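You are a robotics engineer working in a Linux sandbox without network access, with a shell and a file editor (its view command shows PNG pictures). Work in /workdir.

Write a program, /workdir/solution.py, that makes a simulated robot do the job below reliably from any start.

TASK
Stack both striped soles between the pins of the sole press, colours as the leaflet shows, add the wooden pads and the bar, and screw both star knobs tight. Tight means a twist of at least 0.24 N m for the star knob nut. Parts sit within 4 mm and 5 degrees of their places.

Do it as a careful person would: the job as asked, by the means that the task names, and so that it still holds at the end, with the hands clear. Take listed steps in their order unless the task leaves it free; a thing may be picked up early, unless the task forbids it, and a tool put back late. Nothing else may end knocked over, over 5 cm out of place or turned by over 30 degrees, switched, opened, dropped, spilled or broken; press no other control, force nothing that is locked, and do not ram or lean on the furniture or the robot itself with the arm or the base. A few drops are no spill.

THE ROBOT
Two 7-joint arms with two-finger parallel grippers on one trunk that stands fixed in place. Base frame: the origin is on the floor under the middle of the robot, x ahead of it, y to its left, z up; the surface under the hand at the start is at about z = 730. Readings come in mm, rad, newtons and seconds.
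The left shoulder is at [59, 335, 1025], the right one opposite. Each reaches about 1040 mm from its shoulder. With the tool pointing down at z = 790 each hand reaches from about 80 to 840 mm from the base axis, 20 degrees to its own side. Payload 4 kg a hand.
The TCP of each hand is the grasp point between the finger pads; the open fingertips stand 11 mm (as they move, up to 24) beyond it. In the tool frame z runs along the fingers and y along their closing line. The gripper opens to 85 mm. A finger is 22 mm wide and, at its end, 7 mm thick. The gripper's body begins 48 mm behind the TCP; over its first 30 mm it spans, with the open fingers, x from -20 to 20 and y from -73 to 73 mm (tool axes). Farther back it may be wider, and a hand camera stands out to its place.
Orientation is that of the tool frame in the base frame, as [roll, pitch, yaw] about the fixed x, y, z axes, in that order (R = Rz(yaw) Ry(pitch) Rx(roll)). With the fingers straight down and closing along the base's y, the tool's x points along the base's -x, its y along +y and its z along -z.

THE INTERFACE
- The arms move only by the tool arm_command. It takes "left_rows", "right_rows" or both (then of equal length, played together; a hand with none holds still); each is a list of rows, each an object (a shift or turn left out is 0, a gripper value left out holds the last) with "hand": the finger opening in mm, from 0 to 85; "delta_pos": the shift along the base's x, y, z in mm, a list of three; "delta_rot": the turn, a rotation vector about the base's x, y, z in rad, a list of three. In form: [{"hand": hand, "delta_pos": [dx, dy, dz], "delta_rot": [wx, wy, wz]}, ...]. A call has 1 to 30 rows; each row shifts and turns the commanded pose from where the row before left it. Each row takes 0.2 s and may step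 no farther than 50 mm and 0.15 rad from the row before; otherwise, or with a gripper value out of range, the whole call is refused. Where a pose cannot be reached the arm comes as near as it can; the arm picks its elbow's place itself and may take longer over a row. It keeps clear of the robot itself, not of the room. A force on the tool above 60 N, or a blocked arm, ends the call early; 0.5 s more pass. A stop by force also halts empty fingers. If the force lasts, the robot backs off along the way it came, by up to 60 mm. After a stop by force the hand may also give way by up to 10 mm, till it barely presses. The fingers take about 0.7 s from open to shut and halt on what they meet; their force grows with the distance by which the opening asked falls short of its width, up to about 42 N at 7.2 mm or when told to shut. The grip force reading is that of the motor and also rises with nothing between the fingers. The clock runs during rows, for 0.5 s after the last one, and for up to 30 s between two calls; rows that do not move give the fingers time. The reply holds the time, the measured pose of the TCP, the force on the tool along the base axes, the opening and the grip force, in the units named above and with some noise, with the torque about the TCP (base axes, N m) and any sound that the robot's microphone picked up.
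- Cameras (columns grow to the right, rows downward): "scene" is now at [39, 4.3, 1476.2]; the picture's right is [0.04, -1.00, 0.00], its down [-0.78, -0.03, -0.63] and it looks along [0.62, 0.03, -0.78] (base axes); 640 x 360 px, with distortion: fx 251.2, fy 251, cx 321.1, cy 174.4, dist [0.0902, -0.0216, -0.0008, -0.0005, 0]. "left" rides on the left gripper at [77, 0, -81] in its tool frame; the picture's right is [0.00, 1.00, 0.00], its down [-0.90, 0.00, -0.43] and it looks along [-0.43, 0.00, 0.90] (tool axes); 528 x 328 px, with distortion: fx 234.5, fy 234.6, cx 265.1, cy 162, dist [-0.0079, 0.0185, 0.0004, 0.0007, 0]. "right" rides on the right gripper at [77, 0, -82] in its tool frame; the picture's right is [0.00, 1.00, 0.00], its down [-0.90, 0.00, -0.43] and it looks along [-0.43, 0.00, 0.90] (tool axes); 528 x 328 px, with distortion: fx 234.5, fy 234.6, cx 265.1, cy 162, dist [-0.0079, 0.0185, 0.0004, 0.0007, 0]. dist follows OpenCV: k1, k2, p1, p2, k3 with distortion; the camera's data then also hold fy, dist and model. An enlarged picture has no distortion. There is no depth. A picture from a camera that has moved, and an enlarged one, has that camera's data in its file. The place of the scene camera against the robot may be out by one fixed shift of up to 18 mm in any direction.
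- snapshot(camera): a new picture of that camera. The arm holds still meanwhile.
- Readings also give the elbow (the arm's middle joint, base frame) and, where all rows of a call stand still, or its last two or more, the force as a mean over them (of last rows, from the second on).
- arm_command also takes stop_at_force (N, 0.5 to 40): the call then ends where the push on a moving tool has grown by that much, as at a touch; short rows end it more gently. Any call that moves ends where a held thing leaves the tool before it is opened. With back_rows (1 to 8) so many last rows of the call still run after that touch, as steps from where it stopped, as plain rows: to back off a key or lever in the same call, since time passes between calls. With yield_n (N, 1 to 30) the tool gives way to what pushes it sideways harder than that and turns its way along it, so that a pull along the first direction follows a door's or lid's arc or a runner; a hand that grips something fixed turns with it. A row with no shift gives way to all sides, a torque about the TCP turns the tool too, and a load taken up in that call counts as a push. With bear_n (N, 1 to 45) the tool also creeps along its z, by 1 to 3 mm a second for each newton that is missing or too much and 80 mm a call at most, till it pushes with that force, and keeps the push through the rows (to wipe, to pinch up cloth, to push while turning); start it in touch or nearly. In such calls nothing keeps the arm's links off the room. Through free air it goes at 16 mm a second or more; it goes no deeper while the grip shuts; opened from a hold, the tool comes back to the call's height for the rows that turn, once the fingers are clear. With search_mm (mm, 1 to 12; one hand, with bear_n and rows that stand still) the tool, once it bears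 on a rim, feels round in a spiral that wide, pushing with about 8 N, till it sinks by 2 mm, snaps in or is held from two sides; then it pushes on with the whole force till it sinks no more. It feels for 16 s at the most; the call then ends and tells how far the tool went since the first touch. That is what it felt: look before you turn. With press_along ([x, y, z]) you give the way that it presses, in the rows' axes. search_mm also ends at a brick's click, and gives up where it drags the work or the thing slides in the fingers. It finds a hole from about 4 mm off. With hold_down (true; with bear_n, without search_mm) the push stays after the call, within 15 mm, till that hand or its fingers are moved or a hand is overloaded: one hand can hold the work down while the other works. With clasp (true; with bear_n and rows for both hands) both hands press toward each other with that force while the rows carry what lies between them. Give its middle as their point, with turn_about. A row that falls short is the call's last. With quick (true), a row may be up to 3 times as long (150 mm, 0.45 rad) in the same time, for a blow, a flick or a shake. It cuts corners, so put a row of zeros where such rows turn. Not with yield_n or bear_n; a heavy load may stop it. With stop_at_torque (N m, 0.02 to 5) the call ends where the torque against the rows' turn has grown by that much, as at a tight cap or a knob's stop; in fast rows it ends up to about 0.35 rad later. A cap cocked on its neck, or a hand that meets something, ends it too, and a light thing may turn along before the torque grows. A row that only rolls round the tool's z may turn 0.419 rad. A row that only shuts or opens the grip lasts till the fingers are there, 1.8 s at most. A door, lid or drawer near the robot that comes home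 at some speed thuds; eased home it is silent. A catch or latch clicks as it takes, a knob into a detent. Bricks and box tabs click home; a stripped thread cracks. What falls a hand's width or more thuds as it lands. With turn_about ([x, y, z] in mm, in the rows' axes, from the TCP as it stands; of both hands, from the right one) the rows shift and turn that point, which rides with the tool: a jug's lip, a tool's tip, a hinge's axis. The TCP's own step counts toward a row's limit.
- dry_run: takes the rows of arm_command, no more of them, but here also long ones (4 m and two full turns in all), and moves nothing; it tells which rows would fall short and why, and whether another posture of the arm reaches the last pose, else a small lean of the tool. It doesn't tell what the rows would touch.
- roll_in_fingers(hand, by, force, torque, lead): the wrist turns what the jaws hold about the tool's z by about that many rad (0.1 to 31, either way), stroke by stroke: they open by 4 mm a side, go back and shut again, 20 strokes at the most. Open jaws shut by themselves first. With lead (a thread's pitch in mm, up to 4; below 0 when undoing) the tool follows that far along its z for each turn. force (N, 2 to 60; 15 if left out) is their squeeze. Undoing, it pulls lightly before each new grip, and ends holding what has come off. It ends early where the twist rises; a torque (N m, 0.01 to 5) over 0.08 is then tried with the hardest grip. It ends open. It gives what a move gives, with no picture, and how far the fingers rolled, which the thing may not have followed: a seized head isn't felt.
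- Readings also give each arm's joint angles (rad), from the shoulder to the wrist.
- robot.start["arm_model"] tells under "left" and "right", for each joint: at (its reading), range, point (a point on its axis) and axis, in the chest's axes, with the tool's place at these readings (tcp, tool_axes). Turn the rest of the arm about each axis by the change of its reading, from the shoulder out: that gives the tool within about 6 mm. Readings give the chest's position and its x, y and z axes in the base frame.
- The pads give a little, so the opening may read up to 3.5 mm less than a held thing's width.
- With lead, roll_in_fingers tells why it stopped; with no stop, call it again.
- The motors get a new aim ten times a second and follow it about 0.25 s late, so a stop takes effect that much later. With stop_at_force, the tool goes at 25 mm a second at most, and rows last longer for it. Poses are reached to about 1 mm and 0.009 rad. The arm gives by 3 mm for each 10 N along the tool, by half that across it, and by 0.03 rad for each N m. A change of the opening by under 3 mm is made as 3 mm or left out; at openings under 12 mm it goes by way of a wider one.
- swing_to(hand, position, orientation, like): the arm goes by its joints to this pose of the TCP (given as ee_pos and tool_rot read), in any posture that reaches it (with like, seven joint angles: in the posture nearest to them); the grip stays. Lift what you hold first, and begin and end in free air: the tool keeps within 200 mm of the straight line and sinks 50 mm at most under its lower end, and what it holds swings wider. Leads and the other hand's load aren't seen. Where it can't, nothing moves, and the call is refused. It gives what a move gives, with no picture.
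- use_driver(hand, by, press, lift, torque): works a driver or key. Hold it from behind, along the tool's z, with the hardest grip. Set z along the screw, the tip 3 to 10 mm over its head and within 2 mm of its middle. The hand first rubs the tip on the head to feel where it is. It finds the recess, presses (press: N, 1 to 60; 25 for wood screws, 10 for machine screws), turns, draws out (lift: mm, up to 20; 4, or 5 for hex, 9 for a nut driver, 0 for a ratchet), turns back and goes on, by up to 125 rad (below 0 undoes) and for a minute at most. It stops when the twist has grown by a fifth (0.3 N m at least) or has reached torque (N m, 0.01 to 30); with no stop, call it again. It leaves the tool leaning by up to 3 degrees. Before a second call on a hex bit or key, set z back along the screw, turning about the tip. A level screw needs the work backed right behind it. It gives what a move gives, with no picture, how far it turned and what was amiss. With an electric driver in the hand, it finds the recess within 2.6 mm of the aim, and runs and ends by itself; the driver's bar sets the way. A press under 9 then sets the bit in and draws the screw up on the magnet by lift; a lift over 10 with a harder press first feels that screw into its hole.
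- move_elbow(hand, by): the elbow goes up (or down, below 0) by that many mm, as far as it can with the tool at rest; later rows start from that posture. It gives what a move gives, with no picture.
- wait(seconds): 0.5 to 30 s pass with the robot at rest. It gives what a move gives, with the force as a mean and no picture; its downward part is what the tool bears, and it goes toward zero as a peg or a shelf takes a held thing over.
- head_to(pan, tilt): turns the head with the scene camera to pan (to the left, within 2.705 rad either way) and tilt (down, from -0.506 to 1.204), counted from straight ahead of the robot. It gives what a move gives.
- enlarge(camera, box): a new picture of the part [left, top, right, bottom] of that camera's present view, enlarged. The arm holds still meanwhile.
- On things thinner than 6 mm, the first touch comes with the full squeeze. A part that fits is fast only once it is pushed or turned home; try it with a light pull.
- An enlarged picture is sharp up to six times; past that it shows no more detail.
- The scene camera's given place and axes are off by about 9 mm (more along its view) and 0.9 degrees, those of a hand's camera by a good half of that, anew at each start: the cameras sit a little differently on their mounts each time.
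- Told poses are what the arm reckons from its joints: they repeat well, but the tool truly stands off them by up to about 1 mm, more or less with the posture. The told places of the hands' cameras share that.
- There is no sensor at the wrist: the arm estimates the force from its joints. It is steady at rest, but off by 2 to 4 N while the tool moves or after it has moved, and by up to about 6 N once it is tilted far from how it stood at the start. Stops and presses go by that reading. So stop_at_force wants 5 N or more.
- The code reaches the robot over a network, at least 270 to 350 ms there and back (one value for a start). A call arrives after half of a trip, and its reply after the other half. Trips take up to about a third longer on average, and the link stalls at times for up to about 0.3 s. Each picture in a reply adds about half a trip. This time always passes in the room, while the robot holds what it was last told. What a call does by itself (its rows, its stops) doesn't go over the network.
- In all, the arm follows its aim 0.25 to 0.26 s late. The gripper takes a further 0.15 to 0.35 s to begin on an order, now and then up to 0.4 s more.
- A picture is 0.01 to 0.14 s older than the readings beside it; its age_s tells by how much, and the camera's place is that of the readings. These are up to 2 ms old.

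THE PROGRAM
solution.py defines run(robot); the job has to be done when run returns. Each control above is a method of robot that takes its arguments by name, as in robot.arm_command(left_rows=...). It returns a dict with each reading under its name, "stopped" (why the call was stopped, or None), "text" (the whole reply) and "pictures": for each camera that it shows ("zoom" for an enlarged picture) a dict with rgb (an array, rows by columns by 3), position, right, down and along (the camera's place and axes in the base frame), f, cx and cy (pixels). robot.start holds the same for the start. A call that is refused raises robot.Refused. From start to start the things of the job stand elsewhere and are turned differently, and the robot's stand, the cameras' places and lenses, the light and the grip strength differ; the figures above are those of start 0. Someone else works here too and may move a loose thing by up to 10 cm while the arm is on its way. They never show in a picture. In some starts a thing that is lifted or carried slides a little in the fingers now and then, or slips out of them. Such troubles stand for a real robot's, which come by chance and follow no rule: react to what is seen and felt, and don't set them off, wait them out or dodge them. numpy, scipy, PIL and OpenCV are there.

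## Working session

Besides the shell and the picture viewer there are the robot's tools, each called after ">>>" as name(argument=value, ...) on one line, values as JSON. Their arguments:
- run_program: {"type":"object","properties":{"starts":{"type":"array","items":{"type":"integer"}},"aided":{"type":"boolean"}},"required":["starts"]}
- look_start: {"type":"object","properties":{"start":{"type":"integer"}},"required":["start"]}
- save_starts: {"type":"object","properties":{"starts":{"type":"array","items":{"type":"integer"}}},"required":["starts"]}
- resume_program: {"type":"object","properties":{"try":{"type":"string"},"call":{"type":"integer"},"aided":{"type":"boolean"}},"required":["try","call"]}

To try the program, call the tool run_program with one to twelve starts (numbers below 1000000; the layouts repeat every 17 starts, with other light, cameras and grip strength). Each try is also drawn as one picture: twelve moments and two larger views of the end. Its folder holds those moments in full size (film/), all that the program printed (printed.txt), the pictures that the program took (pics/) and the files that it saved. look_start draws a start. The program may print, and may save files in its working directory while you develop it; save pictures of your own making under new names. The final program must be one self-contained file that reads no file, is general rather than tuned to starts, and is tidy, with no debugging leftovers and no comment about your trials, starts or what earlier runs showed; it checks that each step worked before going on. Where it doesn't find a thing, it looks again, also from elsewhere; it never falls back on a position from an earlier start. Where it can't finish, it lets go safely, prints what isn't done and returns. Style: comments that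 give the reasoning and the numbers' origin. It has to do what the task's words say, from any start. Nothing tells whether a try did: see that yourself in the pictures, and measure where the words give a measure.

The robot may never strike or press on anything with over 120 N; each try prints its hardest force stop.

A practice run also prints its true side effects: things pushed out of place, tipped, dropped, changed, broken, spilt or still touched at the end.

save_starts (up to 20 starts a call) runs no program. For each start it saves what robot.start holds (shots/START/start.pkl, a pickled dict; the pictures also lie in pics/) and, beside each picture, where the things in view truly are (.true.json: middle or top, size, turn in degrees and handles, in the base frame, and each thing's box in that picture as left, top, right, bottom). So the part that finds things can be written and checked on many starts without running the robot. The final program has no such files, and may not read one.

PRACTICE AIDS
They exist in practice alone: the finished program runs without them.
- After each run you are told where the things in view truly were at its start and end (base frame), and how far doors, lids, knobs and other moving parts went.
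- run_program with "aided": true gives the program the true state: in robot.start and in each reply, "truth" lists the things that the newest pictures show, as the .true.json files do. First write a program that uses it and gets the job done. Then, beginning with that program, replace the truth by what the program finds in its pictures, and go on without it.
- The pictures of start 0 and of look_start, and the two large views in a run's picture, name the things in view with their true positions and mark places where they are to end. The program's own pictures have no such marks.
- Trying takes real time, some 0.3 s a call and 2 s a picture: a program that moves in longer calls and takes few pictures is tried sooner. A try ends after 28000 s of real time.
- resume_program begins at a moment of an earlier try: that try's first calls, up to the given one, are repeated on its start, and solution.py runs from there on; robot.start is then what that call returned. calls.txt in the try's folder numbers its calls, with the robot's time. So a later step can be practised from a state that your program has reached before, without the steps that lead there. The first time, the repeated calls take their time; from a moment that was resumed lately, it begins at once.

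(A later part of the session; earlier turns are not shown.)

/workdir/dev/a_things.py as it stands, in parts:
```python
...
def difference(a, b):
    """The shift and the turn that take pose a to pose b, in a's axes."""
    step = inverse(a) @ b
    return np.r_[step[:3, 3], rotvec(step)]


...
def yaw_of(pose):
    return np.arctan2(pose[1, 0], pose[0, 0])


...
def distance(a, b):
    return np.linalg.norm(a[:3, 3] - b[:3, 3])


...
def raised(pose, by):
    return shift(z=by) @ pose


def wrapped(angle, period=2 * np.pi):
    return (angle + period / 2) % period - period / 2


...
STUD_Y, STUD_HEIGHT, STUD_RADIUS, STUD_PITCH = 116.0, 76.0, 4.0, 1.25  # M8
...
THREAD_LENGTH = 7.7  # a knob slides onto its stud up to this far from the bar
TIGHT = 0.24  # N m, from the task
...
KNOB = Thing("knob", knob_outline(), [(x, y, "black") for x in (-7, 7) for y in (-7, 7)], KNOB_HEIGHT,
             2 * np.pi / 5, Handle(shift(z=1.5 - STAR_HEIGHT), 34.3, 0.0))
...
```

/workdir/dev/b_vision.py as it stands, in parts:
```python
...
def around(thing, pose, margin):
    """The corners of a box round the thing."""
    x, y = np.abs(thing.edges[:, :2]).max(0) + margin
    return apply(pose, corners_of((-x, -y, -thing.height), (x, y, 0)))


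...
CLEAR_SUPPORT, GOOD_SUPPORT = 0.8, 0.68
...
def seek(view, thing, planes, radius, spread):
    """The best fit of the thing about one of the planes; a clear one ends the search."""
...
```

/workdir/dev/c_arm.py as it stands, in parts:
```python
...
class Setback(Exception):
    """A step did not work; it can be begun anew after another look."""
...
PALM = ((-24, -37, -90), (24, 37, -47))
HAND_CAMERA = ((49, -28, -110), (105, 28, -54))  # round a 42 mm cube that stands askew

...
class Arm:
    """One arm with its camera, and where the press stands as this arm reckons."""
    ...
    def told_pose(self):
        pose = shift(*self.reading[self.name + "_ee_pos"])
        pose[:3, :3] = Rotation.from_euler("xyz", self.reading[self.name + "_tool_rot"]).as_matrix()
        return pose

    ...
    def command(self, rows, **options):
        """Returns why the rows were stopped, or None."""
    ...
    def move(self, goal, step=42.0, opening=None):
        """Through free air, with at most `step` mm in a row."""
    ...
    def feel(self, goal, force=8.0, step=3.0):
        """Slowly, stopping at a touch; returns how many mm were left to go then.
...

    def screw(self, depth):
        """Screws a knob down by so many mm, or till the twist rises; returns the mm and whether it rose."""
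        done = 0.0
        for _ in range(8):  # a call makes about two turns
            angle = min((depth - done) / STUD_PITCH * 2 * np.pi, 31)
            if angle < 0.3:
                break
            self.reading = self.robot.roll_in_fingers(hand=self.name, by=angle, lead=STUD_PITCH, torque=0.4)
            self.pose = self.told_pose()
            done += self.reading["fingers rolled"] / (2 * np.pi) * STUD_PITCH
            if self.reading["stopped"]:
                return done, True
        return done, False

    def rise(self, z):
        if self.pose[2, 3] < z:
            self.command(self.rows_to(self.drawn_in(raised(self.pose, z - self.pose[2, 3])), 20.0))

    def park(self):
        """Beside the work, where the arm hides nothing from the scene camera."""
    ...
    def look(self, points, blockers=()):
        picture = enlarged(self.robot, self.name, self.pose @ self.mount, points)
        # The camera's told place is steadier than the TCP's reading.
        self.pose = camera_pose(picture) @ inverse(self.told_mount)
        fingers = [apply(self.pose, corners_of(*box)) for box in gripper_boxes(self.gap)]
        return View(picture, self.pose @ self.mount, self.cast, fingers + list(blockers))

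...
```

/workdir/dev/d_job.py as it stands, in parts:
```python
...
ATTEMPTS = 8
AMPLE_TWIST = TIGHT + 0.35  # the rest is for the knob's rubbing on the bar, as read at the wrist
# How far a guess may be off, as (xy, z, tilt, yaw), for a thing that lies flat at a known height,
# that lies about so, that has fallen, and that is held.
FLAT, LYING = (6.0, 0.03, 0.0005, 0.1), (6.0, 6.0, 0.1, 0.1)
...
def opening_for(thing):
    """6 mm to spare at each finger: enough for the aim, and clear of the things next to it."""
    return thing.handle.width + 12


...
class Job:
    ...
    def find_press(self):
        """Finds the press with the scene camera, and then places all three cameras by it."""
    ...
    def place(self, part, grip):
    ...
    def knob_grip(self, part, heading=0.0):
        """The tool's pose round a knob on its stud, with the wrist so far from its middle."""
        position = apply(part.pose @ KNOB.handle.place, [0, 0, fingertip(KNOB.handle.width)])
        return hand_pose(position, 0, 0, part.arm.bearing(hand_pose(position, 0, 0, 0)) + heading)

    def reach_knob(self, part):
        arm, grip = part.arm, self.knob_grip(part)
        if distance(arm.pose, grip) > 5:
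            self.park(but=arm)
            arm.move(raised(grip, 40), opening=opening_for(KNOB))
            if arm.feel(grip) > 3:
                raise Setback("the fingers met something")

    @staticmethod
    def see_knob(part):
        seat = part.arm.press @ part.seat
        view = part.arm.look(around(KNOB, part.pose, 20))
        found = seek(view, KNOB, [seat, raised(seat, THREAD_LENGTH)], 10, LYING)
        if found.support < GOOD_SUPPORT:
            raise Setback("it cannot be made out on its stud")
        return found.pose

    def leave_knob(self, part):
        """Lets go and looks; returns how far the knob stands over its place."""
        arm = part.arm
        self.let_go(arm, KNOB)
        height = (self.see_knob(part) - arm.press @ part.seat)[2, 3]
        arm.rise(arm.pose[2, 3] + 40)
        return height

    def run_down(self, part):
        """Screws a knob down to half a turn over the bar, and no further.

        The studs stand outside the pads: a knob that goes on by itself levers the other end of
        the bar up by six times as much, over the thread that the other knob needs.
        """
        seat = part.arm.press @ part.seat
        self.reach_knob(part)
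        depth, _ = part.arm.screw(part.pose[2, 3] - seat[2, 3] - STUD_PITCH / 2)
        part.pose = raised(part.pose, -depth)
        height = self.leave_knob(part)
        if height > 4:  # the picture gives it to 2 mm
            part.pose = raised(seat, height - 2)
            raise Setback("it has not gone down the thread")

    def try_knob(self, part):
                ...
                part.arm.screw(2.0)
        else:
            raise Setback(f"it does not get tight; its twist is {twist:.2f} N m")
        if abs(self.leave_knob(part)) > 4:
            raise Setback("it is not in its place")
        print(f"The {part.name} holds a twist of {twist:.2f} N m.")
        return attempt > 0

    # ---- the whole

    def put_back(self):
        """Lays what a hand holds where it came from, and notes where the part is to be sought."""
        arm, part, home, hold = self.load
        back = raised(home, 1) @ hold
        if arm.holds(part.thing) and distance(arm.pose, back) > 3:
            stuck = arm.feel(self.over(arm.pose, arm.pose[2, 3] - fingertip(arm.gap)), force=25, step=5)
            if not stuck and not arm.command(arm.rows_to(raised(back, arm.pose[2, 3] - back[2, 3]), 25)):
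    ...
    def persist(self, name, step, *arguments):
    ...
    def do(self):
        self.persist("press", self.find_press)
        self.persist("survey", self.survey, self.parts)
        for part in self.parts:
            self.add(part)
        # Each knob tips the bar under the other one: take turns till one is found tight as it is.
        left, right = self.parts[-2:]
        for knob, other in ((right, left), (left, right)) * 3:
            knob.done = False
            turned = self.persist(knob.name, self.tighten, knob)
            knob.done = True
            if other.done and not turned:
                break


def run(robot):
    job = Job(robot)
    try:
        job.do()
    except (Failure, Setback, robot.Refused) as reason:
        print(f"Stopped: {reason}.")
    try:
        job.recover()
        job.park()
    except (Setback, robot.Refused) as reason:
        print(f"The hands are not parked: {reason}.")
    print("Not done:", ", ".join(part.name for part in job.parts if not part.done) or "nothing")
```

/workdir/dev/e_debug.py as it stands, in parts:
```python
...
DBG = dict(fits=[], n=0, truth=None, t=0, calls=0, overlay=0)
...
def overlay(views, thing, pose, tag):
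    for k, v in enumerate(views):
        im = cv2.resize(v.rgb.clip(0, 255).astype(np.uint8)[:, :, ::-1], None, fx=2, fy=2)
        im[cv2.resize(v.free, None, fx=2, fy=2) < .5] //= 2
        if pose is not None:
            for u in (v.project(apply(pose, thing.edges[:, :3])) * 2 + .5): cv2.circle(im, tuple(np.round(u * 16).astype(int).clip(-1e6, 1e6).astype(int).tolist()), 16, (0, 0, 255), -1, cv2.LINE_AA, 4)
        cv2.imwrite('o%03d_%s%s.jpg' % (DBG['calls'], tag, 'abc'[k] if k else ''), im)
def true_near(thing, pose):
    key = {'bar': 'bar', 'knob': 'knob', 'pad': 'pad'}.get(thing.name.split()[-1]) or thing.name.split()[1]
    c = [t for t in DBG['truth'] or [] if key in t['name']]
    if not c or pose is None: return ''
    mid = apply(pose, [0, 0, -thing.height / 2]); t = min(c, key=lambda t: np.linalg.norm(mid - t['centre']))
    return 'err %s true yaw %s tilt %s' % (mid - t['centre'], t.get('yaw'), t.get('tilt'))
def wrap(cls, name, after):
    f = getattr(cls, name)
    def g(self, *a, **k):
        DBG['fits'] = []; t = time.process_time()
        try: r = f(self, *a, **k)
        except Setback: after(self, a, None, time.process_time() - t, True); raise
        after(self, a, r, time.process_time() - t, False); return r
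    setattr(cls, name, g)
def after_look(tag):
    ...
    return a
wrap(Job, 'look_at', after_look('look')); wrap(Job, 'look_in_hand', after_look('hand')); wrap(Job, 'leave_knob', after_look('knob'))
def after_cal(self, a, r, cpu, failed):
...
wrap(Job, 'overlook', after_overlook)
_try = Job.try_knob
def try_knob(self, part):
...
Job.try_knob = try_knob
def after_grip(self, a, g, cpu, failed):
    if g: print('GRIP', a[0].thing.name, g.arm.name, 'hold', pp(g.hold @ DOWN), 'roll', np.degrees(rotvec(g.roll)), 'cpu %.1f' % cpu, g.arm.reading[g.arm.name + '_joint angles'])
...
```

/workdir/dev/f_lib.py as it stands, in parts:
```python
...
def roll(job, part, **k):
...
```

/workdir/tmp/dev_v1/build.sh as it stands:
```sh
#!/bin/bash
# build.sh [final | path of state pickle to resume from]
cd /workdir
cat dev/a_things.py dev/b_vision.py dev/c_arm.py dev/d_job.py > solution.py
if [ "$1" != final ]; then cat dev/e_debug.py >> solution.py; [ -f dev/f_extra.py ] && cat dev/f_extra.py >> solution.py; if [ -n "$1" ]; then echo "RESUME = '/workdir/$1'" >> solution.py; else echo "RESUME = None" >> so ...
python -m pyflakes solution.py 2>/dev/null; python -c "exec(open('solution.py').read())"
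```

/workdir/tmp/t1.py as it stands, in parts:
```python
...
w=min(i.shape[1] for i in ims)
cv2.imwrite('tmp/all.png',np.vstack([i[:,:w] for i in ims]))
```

```bash
cd /workdir; cat > tmp/side.py <<'EOF'
import pickle, glob, numpy as np, cv2
fs = sorted(glob.glob('runs/028_start16/side_*.pkl'))
ims = []
for f in fs:
    rgb, pose, ff, c, press = pickle.load(open(f, 'rb'))
    im = rgb.astype(np.float32).clip(0,255).astype(np.uint8)[:, :, ::-1].copy()
    ims.append(im)
    print(f.split('/')[-1], pose[:3,3].round(2), round(ff), im.shape)
sel = [0, 10, 11, 12, 13, 18, 19, 25]
t = [cv2.putText(ims[i].copy(), fs[i].split('/')[-1], (5, 20), 0, 0.6, (0,0,255), 2) for i in sel]
cv2.imwrite('tmp/all.png', np.vstack([np.hstack(t[i:i+2]) for i in range(0, 8, 2)]))
EOF
python tmp/side.py | head -30
```

```text
side_367_start.pkl [ 690.31 -280.28  911.31] 1399 (328, 528, 3)
side_377_L126.pkl [ 690.41 -280.38  911.11] 1399 (328, 528, 3)
side_384_L195.pkl [ 690.41 -280.38  911.11] 1399 (328, 528, 3)
side_391_L224.pkl [ 690.41 -280.38  911.11] 1399 (328, 528, 3)
side_398_L241.pkl [ 690.41 -280.38  911.11] 1399 (328, 528, 3)
side_405_L248.pkl [ 690.41 -280.48  911.11] 1399 (328, 528, 3)
side_412_L254.pkl [ 690.41 -280.38  911.11] 1406 (328, 528, 3)
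side_419_L261.pkl [ 690.41 -280.38  911.11] 1399 (328, 528, 3)
side_426_L268.pkl [ 690.41 -280.38  911.11] 1399 (328, 528, 3)
side_433_L275.pkl [ 690.41 -280.48  911.11] 1399 (328, 528, 3)
side_440_L282.pkl [ 690.41 -280.38  911.11] 1406 (328, 528, 3)
side_447_L289.pkl [ 690.41 -280.38  911.11] 1399 (328, 528, 3)
side_454_L297.pkl [ 690.41 -280.38  911.11] 1399 (328, 528, 3)
side_461_L298.pkl [ 690.41 -280.38  911.11] 1399 (328, 528, 3)
side_468_L299.pkl [ 690.41 -280.38  911.11] 1399 (328, 528, 3)
side_475_L300.pkl [ 690.41 -280.38  911.11] 1399 (328, 528, 3)
side_482_L300.pkl [ 690.41 -280.38  911.11] 1399 (328, 528, 3)
side_489_L306.pkl [ 690.41 -280.38  911.11] 1399 (328, 528, 3)
side_496_L331.pkl [ 690.41 -280.38  911.11] 1399 (328, 528, 3)
side_525_undone.pkl [ 690.9  -280.68  910.32] 1399 (328, 528, 3)
side_534_L329.pkl [ 691.   -280.68  910.42] 1399 (328, 528, 3)
side_541_L329.pkl [ 690.99 -280.69  910.42] 1399 (328, 528, 3)
side_548_L324.pkl [ 691.   -280.68  910.42] 1399 (328, 528, 3)
side_555_L318.pkl [ 691.   -280.68  910.42] 1399 (328, 528, 3)
side_562_L284.pkl [ 691.   -280.68  910.42] 1399 (328, 528, 3)
side_569_L249.pkl [ 691.   -280.69  910.42] 1399 (328, 528, 3)
```

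View /workdir/tmp/all.png

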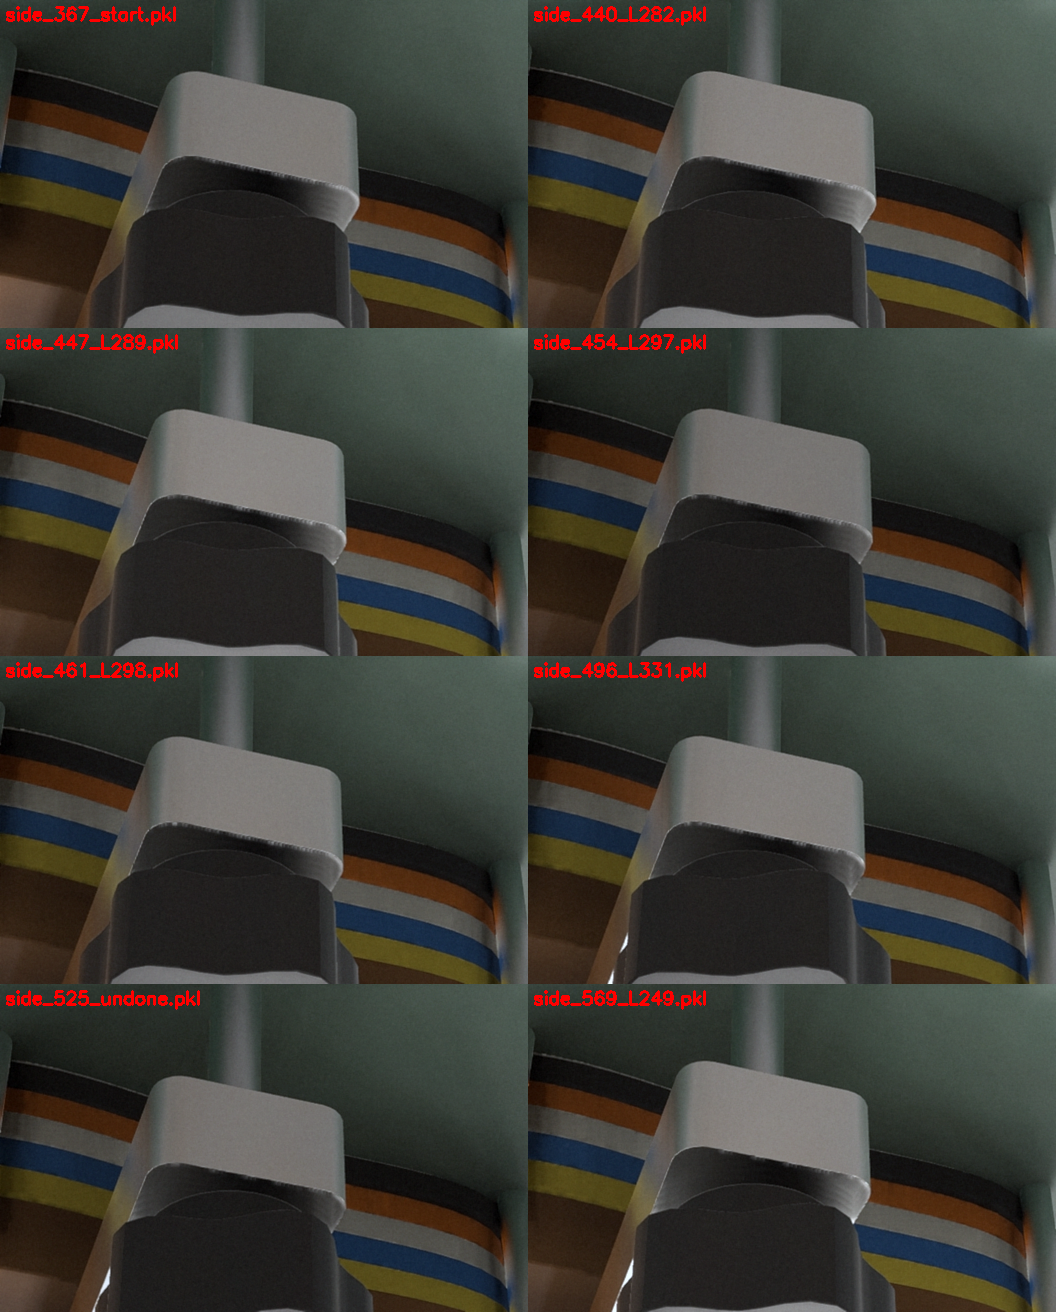

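```bash
cd /workdir; cat > tmp/side2.py <<'EOF'
import pickle, glob, numpy as np, cv2
fs = sorted(glob.glob('runs/028_start16/side_*.pkl'))
def load(f):
    rgb, pose, ff, c, press = pickle.load(open(f, 'rb'))
    return cv2.GaussianBlur(rgb.astype(np.float32).mean(2), (0,0), 1), pose, ff, c, press
ref, pose, ff, c, press = load(fs[0])
def match(im, box):
    x0, y0, x1, y1 = box
    r = cv2.matchTemplate(im, ref[y0:y1, x0:x1], cv2.TM_CCOEFF_NORMED)
    r = r.copy(); m = np.zeros_like(r); m[max(y0-30,0):y0+30, max(x0-30,0):x0+30] = 1; r *= m
    j, i = np.unravel_index(r.argmax(), r.shape)
    sub = lambda a, b, cc: (a - cc) / (2 * (a - 2*b + cc))
    return np.array([i + sub(r[j,i-1], r[j,i], r[j,i+1]) - x0, j + sub(r[j-1,i], r[j,i], r[j+1,i]) - y0])
P = (press @ np.array([0, -131, 44, 1]))[:3]
def proj(p):
    l = (p - pose[:3,3]) @ pose[:3,:3]; return l[:2]/l[2]*ff + c
J = np.c_[proj(P + press[:3,0]) - proj(P), proj(P + press[:3,2]) - proj(P)]
print(J, proj(P + press[:3,1]) - proj(P))
for f in fs:
    im = load(f)[0]
    bar = match(im, (165, 60, 370, 125)); st = match(im, (400, 150, 525, 250))
    print(f.split('/')[-1], bar.round(1), st.round(1), 'x,z mm', np.linalg.solve(J, bar - st).round(2))
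EOF
python tmp/side2.py
```

```text
[[-7.35372517 -0.03176612]
 [-1.62504284  5.77317035]] [-2.3383295   5.01238645]
side_367_start.pkl [ 0. -0.] [-0.  0.] x,z mm [-0. -0.]
side_377_L126.pkl [-11.9   3.3] [-12.    2.9] x,z mm [-0.    0.07]
side_384_L195.pkl [-11.3   3.7] [-12.1   3. ] x,z mm [-0.11  0.09]
side_391_L224.pkl [-11.9   3.2] [-11.9   2.8] x,z mm [0.   0.07]
side_398_L241.pkl [-11.8   3.2] [-11.8   2.8] x,z mm [-0.    0.07]
side_405_L248.pkl [-11.2   3.7] [-12.   3.] x,z mm [-0.12  0.09]
side_412_L254.pkl [-12.1   0.1] [-10.7   0.7] x,z mm [ 0.19 -0.04]
side_419_L261.pkl [-11.8   3.2] [-11.9   2.8] x,z mm [-0.    0.06]
side_426_L268.pkl [-11.8   3.3] [-11.8   2.9] x,z mm [-0.    0.07]
side_433_L275.pkl [-11.2   3.7] [-12.   3.] x,z mm [-0.11  0.09]
side_440_L282.pkl [-11.7  -0.1] [-10.3   0.8] x,z mm [ 0.19 -0.11]
side_447_L289.pkl [-12.7   9.9] [-12.    2.9] x,z mm [0.1  1.23]
side_454_L297.pkl [-14.8   9.3] [-11.7   2.8] x,z mm [0.42 1.25]
side_461_L298.pkl [-15.6   9.1] [-11.8   2.8] x,z mm [0.52 1.24]
side_468_L299.pkl [-16.6   9. ] [-11.9   3. ] x,z mm [0.62 1.23]
side_475_L300.pkl [-17.5   9. ] [-11.9   2.9] x,z mm [0.75 1.27]
side_482_L300.pkl [-18.4   8.9] [-12.1   3. ] x,z mm [0.85 1.26]
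side_489_L306.pkl [-19.1   8.7] [-12.   3.] x,z mm [0.97 1.26]
side_496_L331.pkl [-20.3   8.9] [-12.   3.] x,z mm [1.12 1.33]
side_525_undone.pkl [-12.5  20.2] [-4.6  5.1] x,z mm [1.06 2.9 ]
side_534_L329.pkl [-17.9  13.1] [-9.7 -1.1] x,z mm [1.1  2.78]
side_541_L329.pkl [-17.9  13.1] [-9.7 -1.2] x,z mm [1.11 2.79]
side_548_L324.pkl [-17.3  13.4] [-9.6 -1.2] x,z mm [1.03 2.82]
side_555_L318.pkl [-16.9  13.4] [-9.7 -1.1] x,z mm [0.96 2.78]
side_562_L284.pkl [-15.6  11.7] [-9.6 -1.2] x,z mm [0.81 2.47]
side_569_L249.pkl [-16.2   5.3] [-9.8 -1.1] x,z mm [0.86 1.35]
```

```bash
cd /workdir
cp dev/d_job.py tmp/d_job_old.py; cp dev/c_arm.py tmp/c_arm_old.py
python - <<'EOF'
import re
p='dev/c_arm.py'; s=open(p).read()
a=s.index('    def screw(self, depth):'); b=s.index('    def rise(self, z):')
s=s[:a]+'''    def roll(self, depth, squeeze, torque):
        """Screws a knob down by so many mm, or till the twist rises; returns the mm that were made."""
        per_rad = STUD_PITCH / (2 * np.pi)
        self.reading = self.robot.roll_in_fingers(
            hand=self.name, by=min(depth / per_rad, 31), lead=STUD_PITCH, force=squeeze, torque=torque)
        self.pose, self.parked = self.told_pose(), False
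        return self.reading["fingers rolled"] * per_rad

    def wrench(self, angle):
        """One clockwise stroke with the hardest grip; returns the twist at its end.

        The reading holds up to 0.3 N m of the joints' own friction. That part stays when the
        fingers open, so the twist is what the reading falls by.
        """
        self.grip(0)
        count = int(np.ceil(abs(angle) / 0.1))
        self.command([{"delta_rot": [0.0, 0.0, -angle / count]}] * count)
        loaded = self.twist
        self.grip(WIDE)
        return loaded - self.twist

'''+s[b:]
s=s.replace('''HAND_CAMERA = ((49''','''WIDE = 70.0  # an opening that shows the camera all of a knob between the fingers
HAND_CAMERA = ((49''')
open(p,'w').write(s)

p='dev/d_job.py'; s=open(p).read()
a=s.index('    def reach_knob(self, part):'); b=s.index('    # ---- the whole')
s=s[:a]+'''    def reach_knob(self, part):
        arm, grip = part.arm, self.knob_grip(part)
        if distance(arm.pose, grip) > 5:
            self.park(but=arm)
            if arm.squeezes:
                arm.grip(opening_for(KNOB))
            arm.move(raised(grip, 40), opening=opening_for(KNOB))
            if arm.feel(grip) > 3:
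                raise Setback("the fingers met something")

    @staticmethod
    def see_knob(part):
        seat = part.arm.press @ part.seat
        view = part.arm.look(around(KNOB, part.pose, 20))
        found = seek(view, KNOB, [seat, raised(seat, THREAD_LENGTH)], 10, LYING)
        if found.support < GOOD_SUPPORT:
            raise Setback("it cannot be made out on its stud")
        return found.pose

    def leave_knob(self, part):
        """Lets go and looks; returns how far the knob stands over its place."""
        arm = part.arm
        arm.grip(WIDE)
        arm.feel(raised(arm.pose, 20), force=15, step=5)
        height = (self.see_knob(part) - arm.press @ part.seat)[2, 3]
        arm.rise(arm.pose[2, 3] + 40)
        return height

    def spin(self, part, height, squeeze, torque):
        """Spins a knob down to that height over its place, or till it meets that torque.

        The reading's scatter ends a call now and then, too. So the knob has met something only
        when two calls in a row have got no further.
        """
        seat, stalls = part.arm.press @ part.seat, 0
        for _ in range(16):  # a call makes about two turns
            depth = part.pose[2, 3] - seat[2, 3] - height
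            if depth < 0.05 or stalls == 2:
                break
            self.reach_knob(part)
            made = part.arm.roll(depth, squeeze, torque)
            part.pose = raised(part.pose, -made)
            stalls = stalls + 1 if made < 0.03 else 0

    def run_down(self, part):
        """Screws a knob down to about a turn over the bar, and no further.

        The studs stand outside the pads: a knob that goes on by itself levers the other end of
        the bar up by eight times as much, over the thread that the other knob needs.
        """
        self.spin(part, SLACK, squeeze=15, torque=0.4)
        height = self.leave_knob(part)
        if height > SLACK + 3:  # the picture gives it to 2 mm
            part.pose = raised(part.arm.press @ part.seat, height - 2)
            raise Setback("it has not gone down the thread")

    def snug(self, part, ease):
        """Spins a knob till it touches the bar, with a squeeze that slips there, and eases it by that angle."""
        self.spin(part, -SLACK, squeeze=6, torque=0.07)
        part.pose = part.arm.press @ part.seat
        if ease:
            part.arm.move(self.knob_grip(part, -ease / 2), opening=WIDE)
            part.arm.wrench(-ease)
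        if abs(self.leave_knob(part)) > 4:
            raise Setback("it does not stand on the bar")

    def tighten(self, part):
        """Twists a knob till the jaws slip on it; returns whether it turned at all.

        The wrist feels alike whether the jaws slip or the knob drags on the bar; the pictures
        tell them apart, to 0.01 rad. Slipping jaws chatter, so a low reading is tried again.
        """
        arm, start = part.arm, self.knob_grip(part, STROKE / 2)
        self.reach_knob(part)
        arm.move(start, opening=WIDE)
        yaw, moved = yaw_of(self.see_knob(part)), False
        for _ in range(STROKES):
            twist = arm.wrench(STROKE)
            arm.move(start)
            before, yaw = yaw, yaw_of(self.see_knob(part))
            if STROKE / 2 + wrapped(before - yaw - STROKE / 2, KNOB.period) > 0.05:
                moved = True
            elif twist > 1.2 * TIGHT:
                break
        else:
            raise Setback("it does not get tight")
        if abs(self.leave_knob(part)) > 4:
            raise Setback("it is not in its place")
        print(f"The {part.name} holds a twist of {twist:.2f} N m.")
        return moved

'''+s[b:]
s=s.replace('''AMPLE_TWIST = TIGHT + 0.35  # the rest is for the knob's rubbing on the bar, as read at the wrist
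''','''SLACK = 1.7  # what is left between a knob and the bar at first: a turn, and the threads' difference
STROKE, STROKES = 0.6, 20  # under half of the star's period, so that a picture tells the turn
''')
a=s.index('        # Each knob tips the bar under the other one'); b=s.index('def run(robot):')
s=s[:a]+'''        # The first knob to touch lifts the bar's far end up to the other one. Eased by a quarter
        # turn, it lets that end down on its pad again, and the bar is clamped level.
        left, right = self.parts[-2:]
        self.persist(left.name, self.snug, left, np.pi / 2)
        self.persist(right.name, self.snug, right, 0.0)
        # Each knob changes the load on the other one: take turns till one is found tight as it is.
        for knob, other in ((left, right), (right, left)) * 3:
            knob.done = False
            moved = self.persist(knob.name, self.tighten, knob)
            knob.done = True
            if other.done and not moved:
                break


'''+s[b:]
open(p,'w').write(s)

p='dev/e_debug.py'; s=open(p).read()
a=s.index('_try = Job.try_knob'); b=s.index('def after_grip(')
s=s[:a]+'''_see = Job.see_knob
def see_knob(part):
    DBG['fits'] = []
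    try: return _see(part)
    finally:
        if DBG['fits']:
            views, thing, f = max(DBG['fits'], key=lambda x: x[2].support)
            print('   K [%d t%.0f] %s sup %.2f n%d yaw %.1f' % (DBG['calls'], DBG['t'], part.name, f.support, len(DBG['fits']), np.degrees(yaw_of(f.pose)) % 72), true_near(thing, f.pose), '| seat', difference(part.arm.press @ part.seat, f.pose)[:3], 'gap %.0f' % part.arm.gap)
            overlay(views, thing, f.pose, 'knob')
            if f.support < 0.8: pickle.dump(dict(views=[(v.rgb.astype(np.float16), v.pose, v.f, v.centre, v.free > .5) for v in views], name=thing.name, fits=[x[2].pose for x in DBG['fits']], tool=part.arm.pose, gap=part.arm.gap, seat=part.arm.press @ part.seat), open('v%03d.pkl' % DBG['calls'], 'wb'))
Job.see_knob = staticmethod(see_knob)
_wr = Arm.wrench
def wrench(self, angle):
    t = _wr(self, angle); print('   W [%d] %s %.2f twist %.2f' % (DBG['calls'], self.name, angle, t), self.reading[self.name + '_force']); return t
Arm.wrench = wrench
'''+s[b:]
s=s.replace("; wrap(Job, 'leave_knob', after_look('knob'))","")
open(p,'w').write(s)
EOF
cat > dev/f_extra.py <<'EOF'

def do(self):
    self.find_press()
    for a in self.arms: a.pose = a.told_pose(); a.parked = False
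    for p, a in zip(self.parts[-2:], self.arms): p.arm = a; p.pose = raised(a.press @ p.seat, 0.6)
    left, right = self.parts[-2:]
    self.reach_knob(right)
    for k in range(2):
        right.arm.move(self.knob_grip(right, -1.45), opening=WIDE); right.arm.wrench(-2.9)
    self.leave_knob(right); right.pose = raised(right.arm.press @ right.seat, 1.7)
    Job.add = lambda s, p: None; Job.find_press = lambda s: None
    _do(self)
_do = Job.do
Job.do = do
EOF
dev/build.sh runs/024_start16/s346.pkl
```

```text
(no output)
```

>>> resume_program(try="024_start16", call=369, aided=true)

```text
start 16: the program ran to its end; ended at 1648 s after 260 calls; force stops 0; side effects: none; picture: runs/030_start16/film.png
truly, at the start (base frame, mm): black sole layer middle [720.0, 269.0, 745.0], turned 88.0 degrees; orange sole layer middle [543.0, 364.0, 745.0], turned 88.0 degrees; white sole layer middle [716.0, 181.0, 745.0], turned 88.0 degrees; blue sole layer middle [537.0, 188.0, 745.0], turned 88.0 degrees; yellow sole layer middle [723.0, 357.0, 745.0], turned 88.0 degrees; pressure pad middle [540.0, 276.0, 749.0], turned 88.0 degrees; black sole layer middle [559.0, -366.0, 745.0], turned -79.0 degrees; orange sole layer middle [752.0, -418.0, 745.0], turned -79.0 degrees; white sole layer middle [542.0, -280.0, 745.0], turned -79.0 degrees; blue sole layer middle [735.0, -332.0, 745.0], turned -79.0 degrees; yellow sole layer middle [575.0, -453.0, 745.0], turned -79.0 degrees; pressure pad middle [718.0, -246.0, 749.0], turned -79.0 degrees; press bar middle [825.0, -29.0, 737.0], turned -96.0 degrees; star knob nut middle [491.0, -98.0, 740.0], turned -129.0 degrees; star knob nut middle [523.0, 38.0, 740.0], turned -9.0 degrees; slatted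 rest middle [630.0, 273.0, 736.0], turned -92.0 degrees
truly, at the end (base frame, mm): black sole layer middle [650.0, 27.0, 745.0], turned 91.0 degrees; orange sole layer middle [650.0, 28.0, 751.0], turned 91.0 degrees; white sole layer middle [649.0, 28.0, 757.0], turned 91.0 degrees; blue sole layer middle [650.0, 28.0, 763.0], turned 91.0 degrees; yellow sole layer middle [650.0, 28.0, 769.0], turned 91.0 degrees; pressure pad middle [650.0, 28.0, 779.0], turned 90.0 degrees; pressure pad middle [650.0, -68.0, 778.0], turned -90.0 degrees; press bar middle [650.0, -20.0, 793.0], turned -90.0 degrees; star knob nut middle [650.0, 96.0, 810.0], turned 178.0 degrees; star knob nut middle [650.0, -136.0, 810.0], turned 69.0 degrees; header card middle [645.0, -608.0, 805.0], turned 0.0 degrees; one-slot divider middle [645.0, -643.0, 755.0], turned 0.0 degrees; three-slot divider middle [645.0, -681.0, 755.0], turned 0.0 degrees; slatted rest middle [647.0, -349.0, 736.0], turned -79.0 degrees; card stand middle [645.0, -681.0, 741.0], turned -90.0 degrees; one-slot divider middle [645.0, -719.0, 755.0], turned 0.0 degrees
ack', [650.0, 27.0, 745.0], 91.0, 180), ('orange', [650.0, 28.0, 751.0], 91.0, 180), ('white', [649.0, 28.0, 757.0], 91.0, 180), ('blue', [650.0, 28.0, 763.0], 91.0, 180), ('yellow', [650.0, 28.0, 769.0], 91.0, 180), ('pressure', [650.0, 28.0, 779.0], 90.0, 180), ('black', [649.0, -67.0, 745.0], -90.0, 0), ('orange', [650.0, -67.0, 751.0], -91.0, 0), ('white', [650.0, -67.0, 757.0], -91.0, 0), ('blue', [650.0, -68.0, 763.0], -91.0, 0), ('yellow', [650.0, -68.0, 768.0], -91.0, 0), ('pressure', [650.0, -68.0, 778.0], -90.0, 0), ('press', [650.0, -20.0, 793.0], -90.0, 0), ('star', [650.0, 96.0, 810.0], 178.0, 0), ('star', [650.0, -136.0, 810.0], 69.0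, 0)]
                                                                                                                                                                                                       
                                                                                                                                                                                                       
                                                                                                                                                                                                       
                                                                                                                                                                                                       
                                                                                                                                                                                                       
                                                                                                                                                                                                       
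                                                                                                                                                                                                       
                                                                                                                                                                                                       
                                                                                                                                                                                                       
END calls 606 t 1647.2 cpu 4.597422597
```

```bash
cd /workdir; grep -E "^   K |^   W |ROLL|^The |^Not|^Stop|Trace|Error" runs/030_start16/printed.txt | sed -e "s/'hand': //; s/'lead': 1.25, //; s/the twist at the wrist rose to the torque asked for/TW/" | cut -c1-200
```

```text
   W [353] right -2.90 twist -0.02 [0.1, 0.7, 0.0]
   W [357] right -2.90 twist 0.01 [-0.3, 0.2, 0.1]
   K [360 t1084] right knob sup 0.95 n1 yaw 14.8 err [-0.6  0.6  2.5] true yaw 87.0 tilt 0 | seat [0.1 0.6 2.2] gap 70
   ROLL {'left', 'by': np.float64(11.561060965210553), 'force': 6, 'torque': 0.07} {'stopped': 'TW', 't': 1131.4, 'fingers rolled': 4.712, 'strokes': 4} [650.0, 96.8, 830.4] 0.738
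   ROLL {'left', 'by': np.float64(6.849060965210743), 'force': 6, 'torque': 0.07} {'stopped': 'TW', 't': 1143.6, 'fingers rolled': 0.0, 'strokes': 2} [650.0, 96.7, 830.8] 0.735
   ROLL {'left', 'by': np.float64(6.849060965210743), 'force': 6, 'torque': 0.07} {'stopped': 'TW', 't': 1155.8, 'fingers rolled': 0.017, 'strokes': 2} [650.1, 96.5, 831.0] 0.763
   W [371] left -1.57 twist 0.04 [0.7, 0.5, 0.1]
   K [374 t1168] left knob sup 0.92 n1 yaw 67.5 err [ 0.8 -0.   1.6] true yaw -149.0 tilt 0 | seat [ 1.4 -0.1  1.2] gap 71
   ROLL {'right', 'by': np.float64(17.090264035528705), 'force': 6, 'torque': 0.07} {'stopped': 'TW', 't': 1216.2, 'fingers rolled': 4.887, 'strokes': 4} [649.2, -135.5, 834.3] -0.925
   ROLL {'right', 'by': np.float64(12.203264035528461), 'force': 6, 'torque': 0.07} {'stopped': 'TW', 't': 1228.8, 'fingers rolled': 0.157, 'strokes': 2} [649.3, -135.4, 834.4] -1.066
   ROLL {'right', 'by': np.float64(12.046264035528276), 'force': 6, 'torque': 0.07} {'stopped': 'TW', 't': 1242.2, 'fingers rolled': 0.192, 'strokes': 2} [649.5, -135.3, 834.6] -1.388
   ROLL {'right', 'by': np.float64(11.854264035528464), 'force': 6, 'torque': 0.07} {'stopped': 'TW', 't': 1254.6, 'fingers rolled': 0.0, 'strokes': 2} [649.6, -135.3, 834.7] -1.389
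   ROLL {'right', 'by': np.float64(11.854264035528464), 'force': 6, 'torque': 0.07} {'stopped': 'TW', 't': 1266.5, 'fingers rolled': 0.0, 'strokes': 2} [649.6, -135.4, 834.8] -1.396
   K [386 t1270] right knob sup 0.95 n1 yaw 50.5 err [ 0.1 -1.   2.3] true yaw 122.0 tilt 0 | seat [ 0.5 -0.8  1. ] gap 70
   K [392 t1286] left knob sup 0.93 n1 yaw 67.4 err [ 0.4 -0.6  1.6] true yaw -149.0 tilt 0 | seat [ 0.9 -0.6  1.2] gap 71
   W [395] left 0.60 twist 0.72 [-0.7, -0.3, 0.6]
   K [397 t1294] left knob sup 0.95 n1 yaw 44.9 err [ 0.7 -0.5  1.7] true yaw -171.0 tilt 0 | seat [ 1.2 -0.5  1.3] gap 70
   W [400] left 0.60 twist 0.07 [0.1, -0.5, 0.9]
   K [402 t1302] left knob sup 0.93 n1 yaw 38.3 err [ 0.8 -0.6  1.8] true yaw -178.0 tilt 0 | seat [ 1.3 -0.6  1.4] gap 70
   W [405] left 0.60 twist 0.08 [1.3, -1.8, 0.2]
   K [407 t1310] left knob sup 0.93 n1 yaw 38.1 err [ 0.7 -0.5  1.6] true yaw -178.0 tilt 0 | seat [ 1.3 -0.5  1.1] gap 70
   W [410] left 0.60 twist 0.05 [1.3, -0.8, 0.7]
   K [412 t1318] left knob sup 0.92 n1 yaw 38.0 err [ 0.7 -0.5  1.8] true yaw -178.0 tilt 0 | seat [ 1.3 -0.5  1.4] gap 70
   W [415] left 0.60 twist 0.15 [0.4, 0.7, -0.7]
   K [417 t1326] left knob sup 0.94 n1 yaw 37.7 err [ 0.8 -0.3  1.7] true yaw -178.0 tilt 0 | seat [ 1.3 -0.4  1.3] gap 70
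   W [420] left 0.60 twist 0.20 [1.6, 0.2, 1.7]
   K [422 t1334] left knob sup 0.93 n1 yaw 37.4 err [ 0.8 -0.4  1.7] true yaw -179.0 tilt 0 | seat [ 1.4 -0.5  1.3] gap 70
   W [425] left 0.60 twist 0.05 [0.3, -1.3, 0.2]
   K [427 t1343] left knob sup 0.92 n1 yaw 37.2 err [ 0.9 -0.7  1.7] true yaw -179.0 tilt 0 | seat [ 1.4 -0.7  1.3] gap 70
   W [430] left 0.60 twist 0.20 [0.0, -0.3, -0.4]
   K [432 t1351] left knob sup 0.93 n1 yaw 37.1 err [ 0.9 -0.6  1.9] true yaw -179.0 tilt 0 | seat [ 1.5 -0.7  1.5] gap 70
   W [435] left 0.60 twist 0.11 [0.5, -0.6, -0.4]
   K [437 t1359] left knob sup 0.92 n1 yaw 36.9 err [ 0.9 -0.5  1.6] true yaw -179.0 tilt 0 | seat [ 1.4 -0.5  1.2] gap 71
   W [440] left 0.60 twist 0.17 [0.9, 0.4, 0.0]
   K [442 t1367] left knob sup 0.94 n1 yaw 36.7 err [ 0.9 -0.4  1.8] true yaw -179.0 tilt 0 | seat [ 1.5 -0.4  1.4] gap 70
   W [445] left 0.60 twist 0.29 [0.1, -0.5, -0.3]
   K [447 t1375] left knob sup 0.94 n1 yaw 36.5 err [ 0.8 -0.6  1.9] true yaw -180.0 tilt 0 | seat [ 1.3 -0.7  1.5] gap 71
   K [450 t1378] left knob sup 0.93 n1 yaw 36.5 err [ 0.8 -0.6  1.9] true yaw -180.0 tilt 0 | seat [ 1.3 -0.6  1.5] gap 71
The left knob holds a twist of 0.29 N m.
   K [456 t1394] right knob sup 0.92 n1 yaw 50.9 err [0.6 0.4 2.4] true yaw 123.0 tilt 0 | seat [0.8 0.5 1. ] gap 70
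   W [459] right 0.60 twist 0.53 [0.3, -0.8, -1.1]
   K [461 t1402] right knob sup 0.91 n1 yaw 36.2 err [0.4 0.2 2. ] true yaw 108.0 tilt 0 | seat [0.6 0.3 0.6] gap 70
   W [464] right 0.60 twist 0.70 [-0.6, -1.7, -0.9]
   K [466 t1411] right knob sup 0.94 n1 yaw 8.1 err [0.6 0.4 2.1] true yaw 80.0 tilt 0 | seat [0.9 0.4 0.8] gap 70
   W [469] right 0.60 twist 0.25 [0.5, -1.3, -1.5]
   K [471 t1419] right knob sup 0.90 n1 yaw 70.7 err [0.7 0.5 2.3] true yaw 71.0 tilt 0 | seat [0.9 0.5 0.9] gap 71
   W [474] right 0.60 twist 0.25 [0.0, -2.0, -1.5]
   K [476 t1428] right knob sup 0.89 n1 yaw 70.5 err [0.7 0.3 2.2] true yaw 70.0 tilt 0 | seat [1.  0.4 0.9] gap 71
   W [479] right 0.60 twist 0.24 [-0.3, -0.1, -1.4]
   K [481 t1436] right knob sup 0.92 n1 yaw 70.5 err [0.6 0.3 2.3] true yaw 70.0 tilt 0 | seat [0.8 0.4 0.9] gap 71
   W [484] right 0.60 twist 0.28 [0.8, -1.7, -1.2]
   K [486 t1444] right knob sup 0.90 n1 yaw 69.9 err [0.5 0.4 2.5] true yaw 70.0 tilt 0 | seat [0.7 0.4 1.1] gap 71
   W [489] right 0.60 twist 0.22 [-1.7, -1.2, -1.0]
   K [491 t1452] right knob sup 0.90 n1 yaw 69.8 err [0.9 0.2 2.3] true yaw 69.0 tilt 0 | seat [1.1 0.3 0.9] gap 70
   W [494] right 0.60 twist 0.26 [-0.1, -1.4, -0.5]
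   K [496 t1460] right knob sup 0.91 n1 yaw 69.0 err [0.7 0.6 2.3] true yaw 69.0 tilt 0 | seat [1.  0.6 0.9] gap 70
   W [499] right 0.60 twist 0.11 [-0.6, -0.5, -2.0]
   K [501 t1469] right knob sup 0.92 n1 yaw 68.7 err [0.5 0.4 2.1] true yaw 69.0 tilt 0 | seat [0.8 0.3 0.7] gap 70
   W [504] right 0.60 twist 0.29 [1.0, -0.6, -1.4]
   K [506 t1476] right knob sup 0.91 n1 yaw 68.4 err [0.8 0.3 2.4] true yaw 69.0 tilt 0 | seat [1.1 0.3 1. ] gap 70
   K [509 t1480] right knob sup 0.93 n1 yaw 68.5 err [0.8 0.5 2.4] true yaw 69.0 tilt 0 | seat [1.  0.5 1. ] gap 70
The right knob holds a twist of 0.29 N m.
   K [515 t1496] left knob sup 0.94 n1 yaw 36.6 err [ 0.7 -0.5  1.7] true yaw -180.0 tilt 0 | seat [ 1.3 -0.5  1.2] gap 70
   W [518] left 0.60 twist 0.26 [1.3, -1.7, 1.1]
   K [520 t1504] left knob sup 0.93 n1 yaw 36.4 err [ 0.8 -0.5  1.7] true yaw -180.0 tilt 0 | seat [ 1.4 -0.5  1.3] gap 71
   W [523] left 0.60 twist 0.12 [0.3, -1.9, -1.7]
   K [525 t1512] left knob sup 0.94 n1 yaw 36.3 err [ 1.  -0.5  1.8] true yaw -180.0 tilt 0 | seat [ 1.5 -0.5  1.4] gap 71
   W [528] left 0.60 twist 0.16 [1.2, -0.6, 1.1]
   K [530 t1520] left knob sup 0.90 n1 yaw 36.1 err [ 0.8 -0.5  1.9] true yaw -180.0 tilt 0 | seat [ 1.3 -0.5  1.5] gap 71
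   W [533] left 0.60 twist 0.23 [0.5, -1.8, 1.0]
   K [535 t1528] left knob sup 0.95 n1 yaw 36.0 err [ 0.8 -0.4  1.7] true yaw 180.0 tilt 0 | seat [ 1.3 -0.4  1.3] gap 71
   W [538] left 0.60 twist 0.19 [0.3, -2.6, 0.2]
   K [540 t1537] left knob sup 0.93 n1 yaw 36.1 err [ 0.8 -0.7  1.7] true yaw 180.0 tilt 0 | seat [ 1.3 -0.7  1.3] gap 71
   W [543] left 0.60 twist 0.24 [1.5, -0.2, 0.1]
   K [545 t1545] left knob sup 0.93 n1 yaw 35.9 err [ 0.8 -0.6  1.9] true yaw 180.0 tilt 0 | seat [ 1.4 -0.6  1.5] gap 71
   W [548] left 0.60 twist 0.11 [1.0, -0.5, -0.6]
   K [550 t1554] left knob sup 0.94 n1 yaw 35.6 err [ 1.1 -0.5  1.8] true yaw 180.0 tilt 0 | seat [ 1.6 -0.5  1.4] gap 71
   W [553] left 0.60 twist 0.20 [0.6, -1.9, -0.5]
   K [555 t1562] left knob sup 0.94 n1 yaw 35.5 err [ 0.7 -0.5  1.5] true yaw 179.0 tilt 0 | seat [ 1.2 -0.5  1.1] gap 71
   W [558] left 0.60 twist 0.16 [2.0, -0.8, 0.7]
   K [560 t1571] left knob sup 0.95 n1 yaw 35.4 err [ 0.9 -0.4  1.7] true yaw 179.0 tilt 0 | seat [ 1.4 -0.4  1.3] gap 71
   W [563] left 0.60 twist 0.21 [0.5, -0.2, -0.2]
   K [565 t1580] left knob sup 0.93 n1 yaw 35.2 err [ 0.8 -0.7  1.6] true yaw 179.0 tilt 0 | seat [ 1.3 -0.7  1.2] gap 71
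   W [568] left 0.60 twist 0.14 [0.1, -1.3, 0.0]
   K [570 t1589] left knob sup 0.93 n1 yaw 35.2 err [ 0.8 -0.4  1.8] true yaw 179.0 tilt 0 | seat [ 1.3 -0.5  1.4] gap 71
   W [573] left 0.60 twist 0.22 [1.8, -1.7, 1.3]
   K [575 t1597] left knob sup 0.92 n1 yaw 35.0 err [ 0.5 -0.7  1.8] true yaw 179.0 tilt 0 | seat [ 1.1 -0.7  1.4] gap 71
   W [578] left 0.60 twist 0.22 [0.4, -1.4, -0.4]
   K [580 t1605] left knob sup 0.95 n1 yaw 34.9 err [ 0.6 -0.7  1.7] true yaw 179.0 tilt 0 | seat [ 1.1 -0.7  1.3] gap 71
   W [583] left 0.60 twist 0.26 [1.4, -1.3, 0.3]
   K [585 t1613] left knob sup 0.93 n1 yaw 34.6 err [ 0.8 -0.6  1.7] true yaw 179.0 tilt 0 | seat [ 1.4 -0.6  1.2] gap 71
   W [588] left 0.60 twist 0.26 [0.6, -0.6, 0.7]
   K [590 t1621] left knob sup 0.95 n1 yaw 34.8 err [ 0.8 -0.6  1.5] true yaw 179.0 tilt 0 | seat [ 1.3 -0.6  1.1] gap 70
   W [593] left 0.60 twist 0.25 [-0.4, -1.0, 1.4]
   K [595 t1629] left knob sup 0.96 n1 yaw 34.4 err [ 0.8 -0.4  1.9] true yaw 178.0 tilt 0 | seat [ 1.3 -0.4  1.5] gap 70
   W [598] left 0.60 twist 0.29 [0.3, -1.3, 1.0]
   K [600 t1638] left knob sup 0.95 n1 yaw 34.4 err [ 0.7 -0.5  1.7] true yaw 178.0 tilt 0 | seat [ 1.2 -0.5  1.3] gap 70
   K [603 t1641] left knob sup 0.92 n1 yaw 34.3 err [ 0.7 -0.6  2. ] true yaw 178.0 tilt 0 | seat [ 1.2 -0.6  1.6] gap 70
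The left knob holds a twist of 0.29 N m.
Not done: nothing
```

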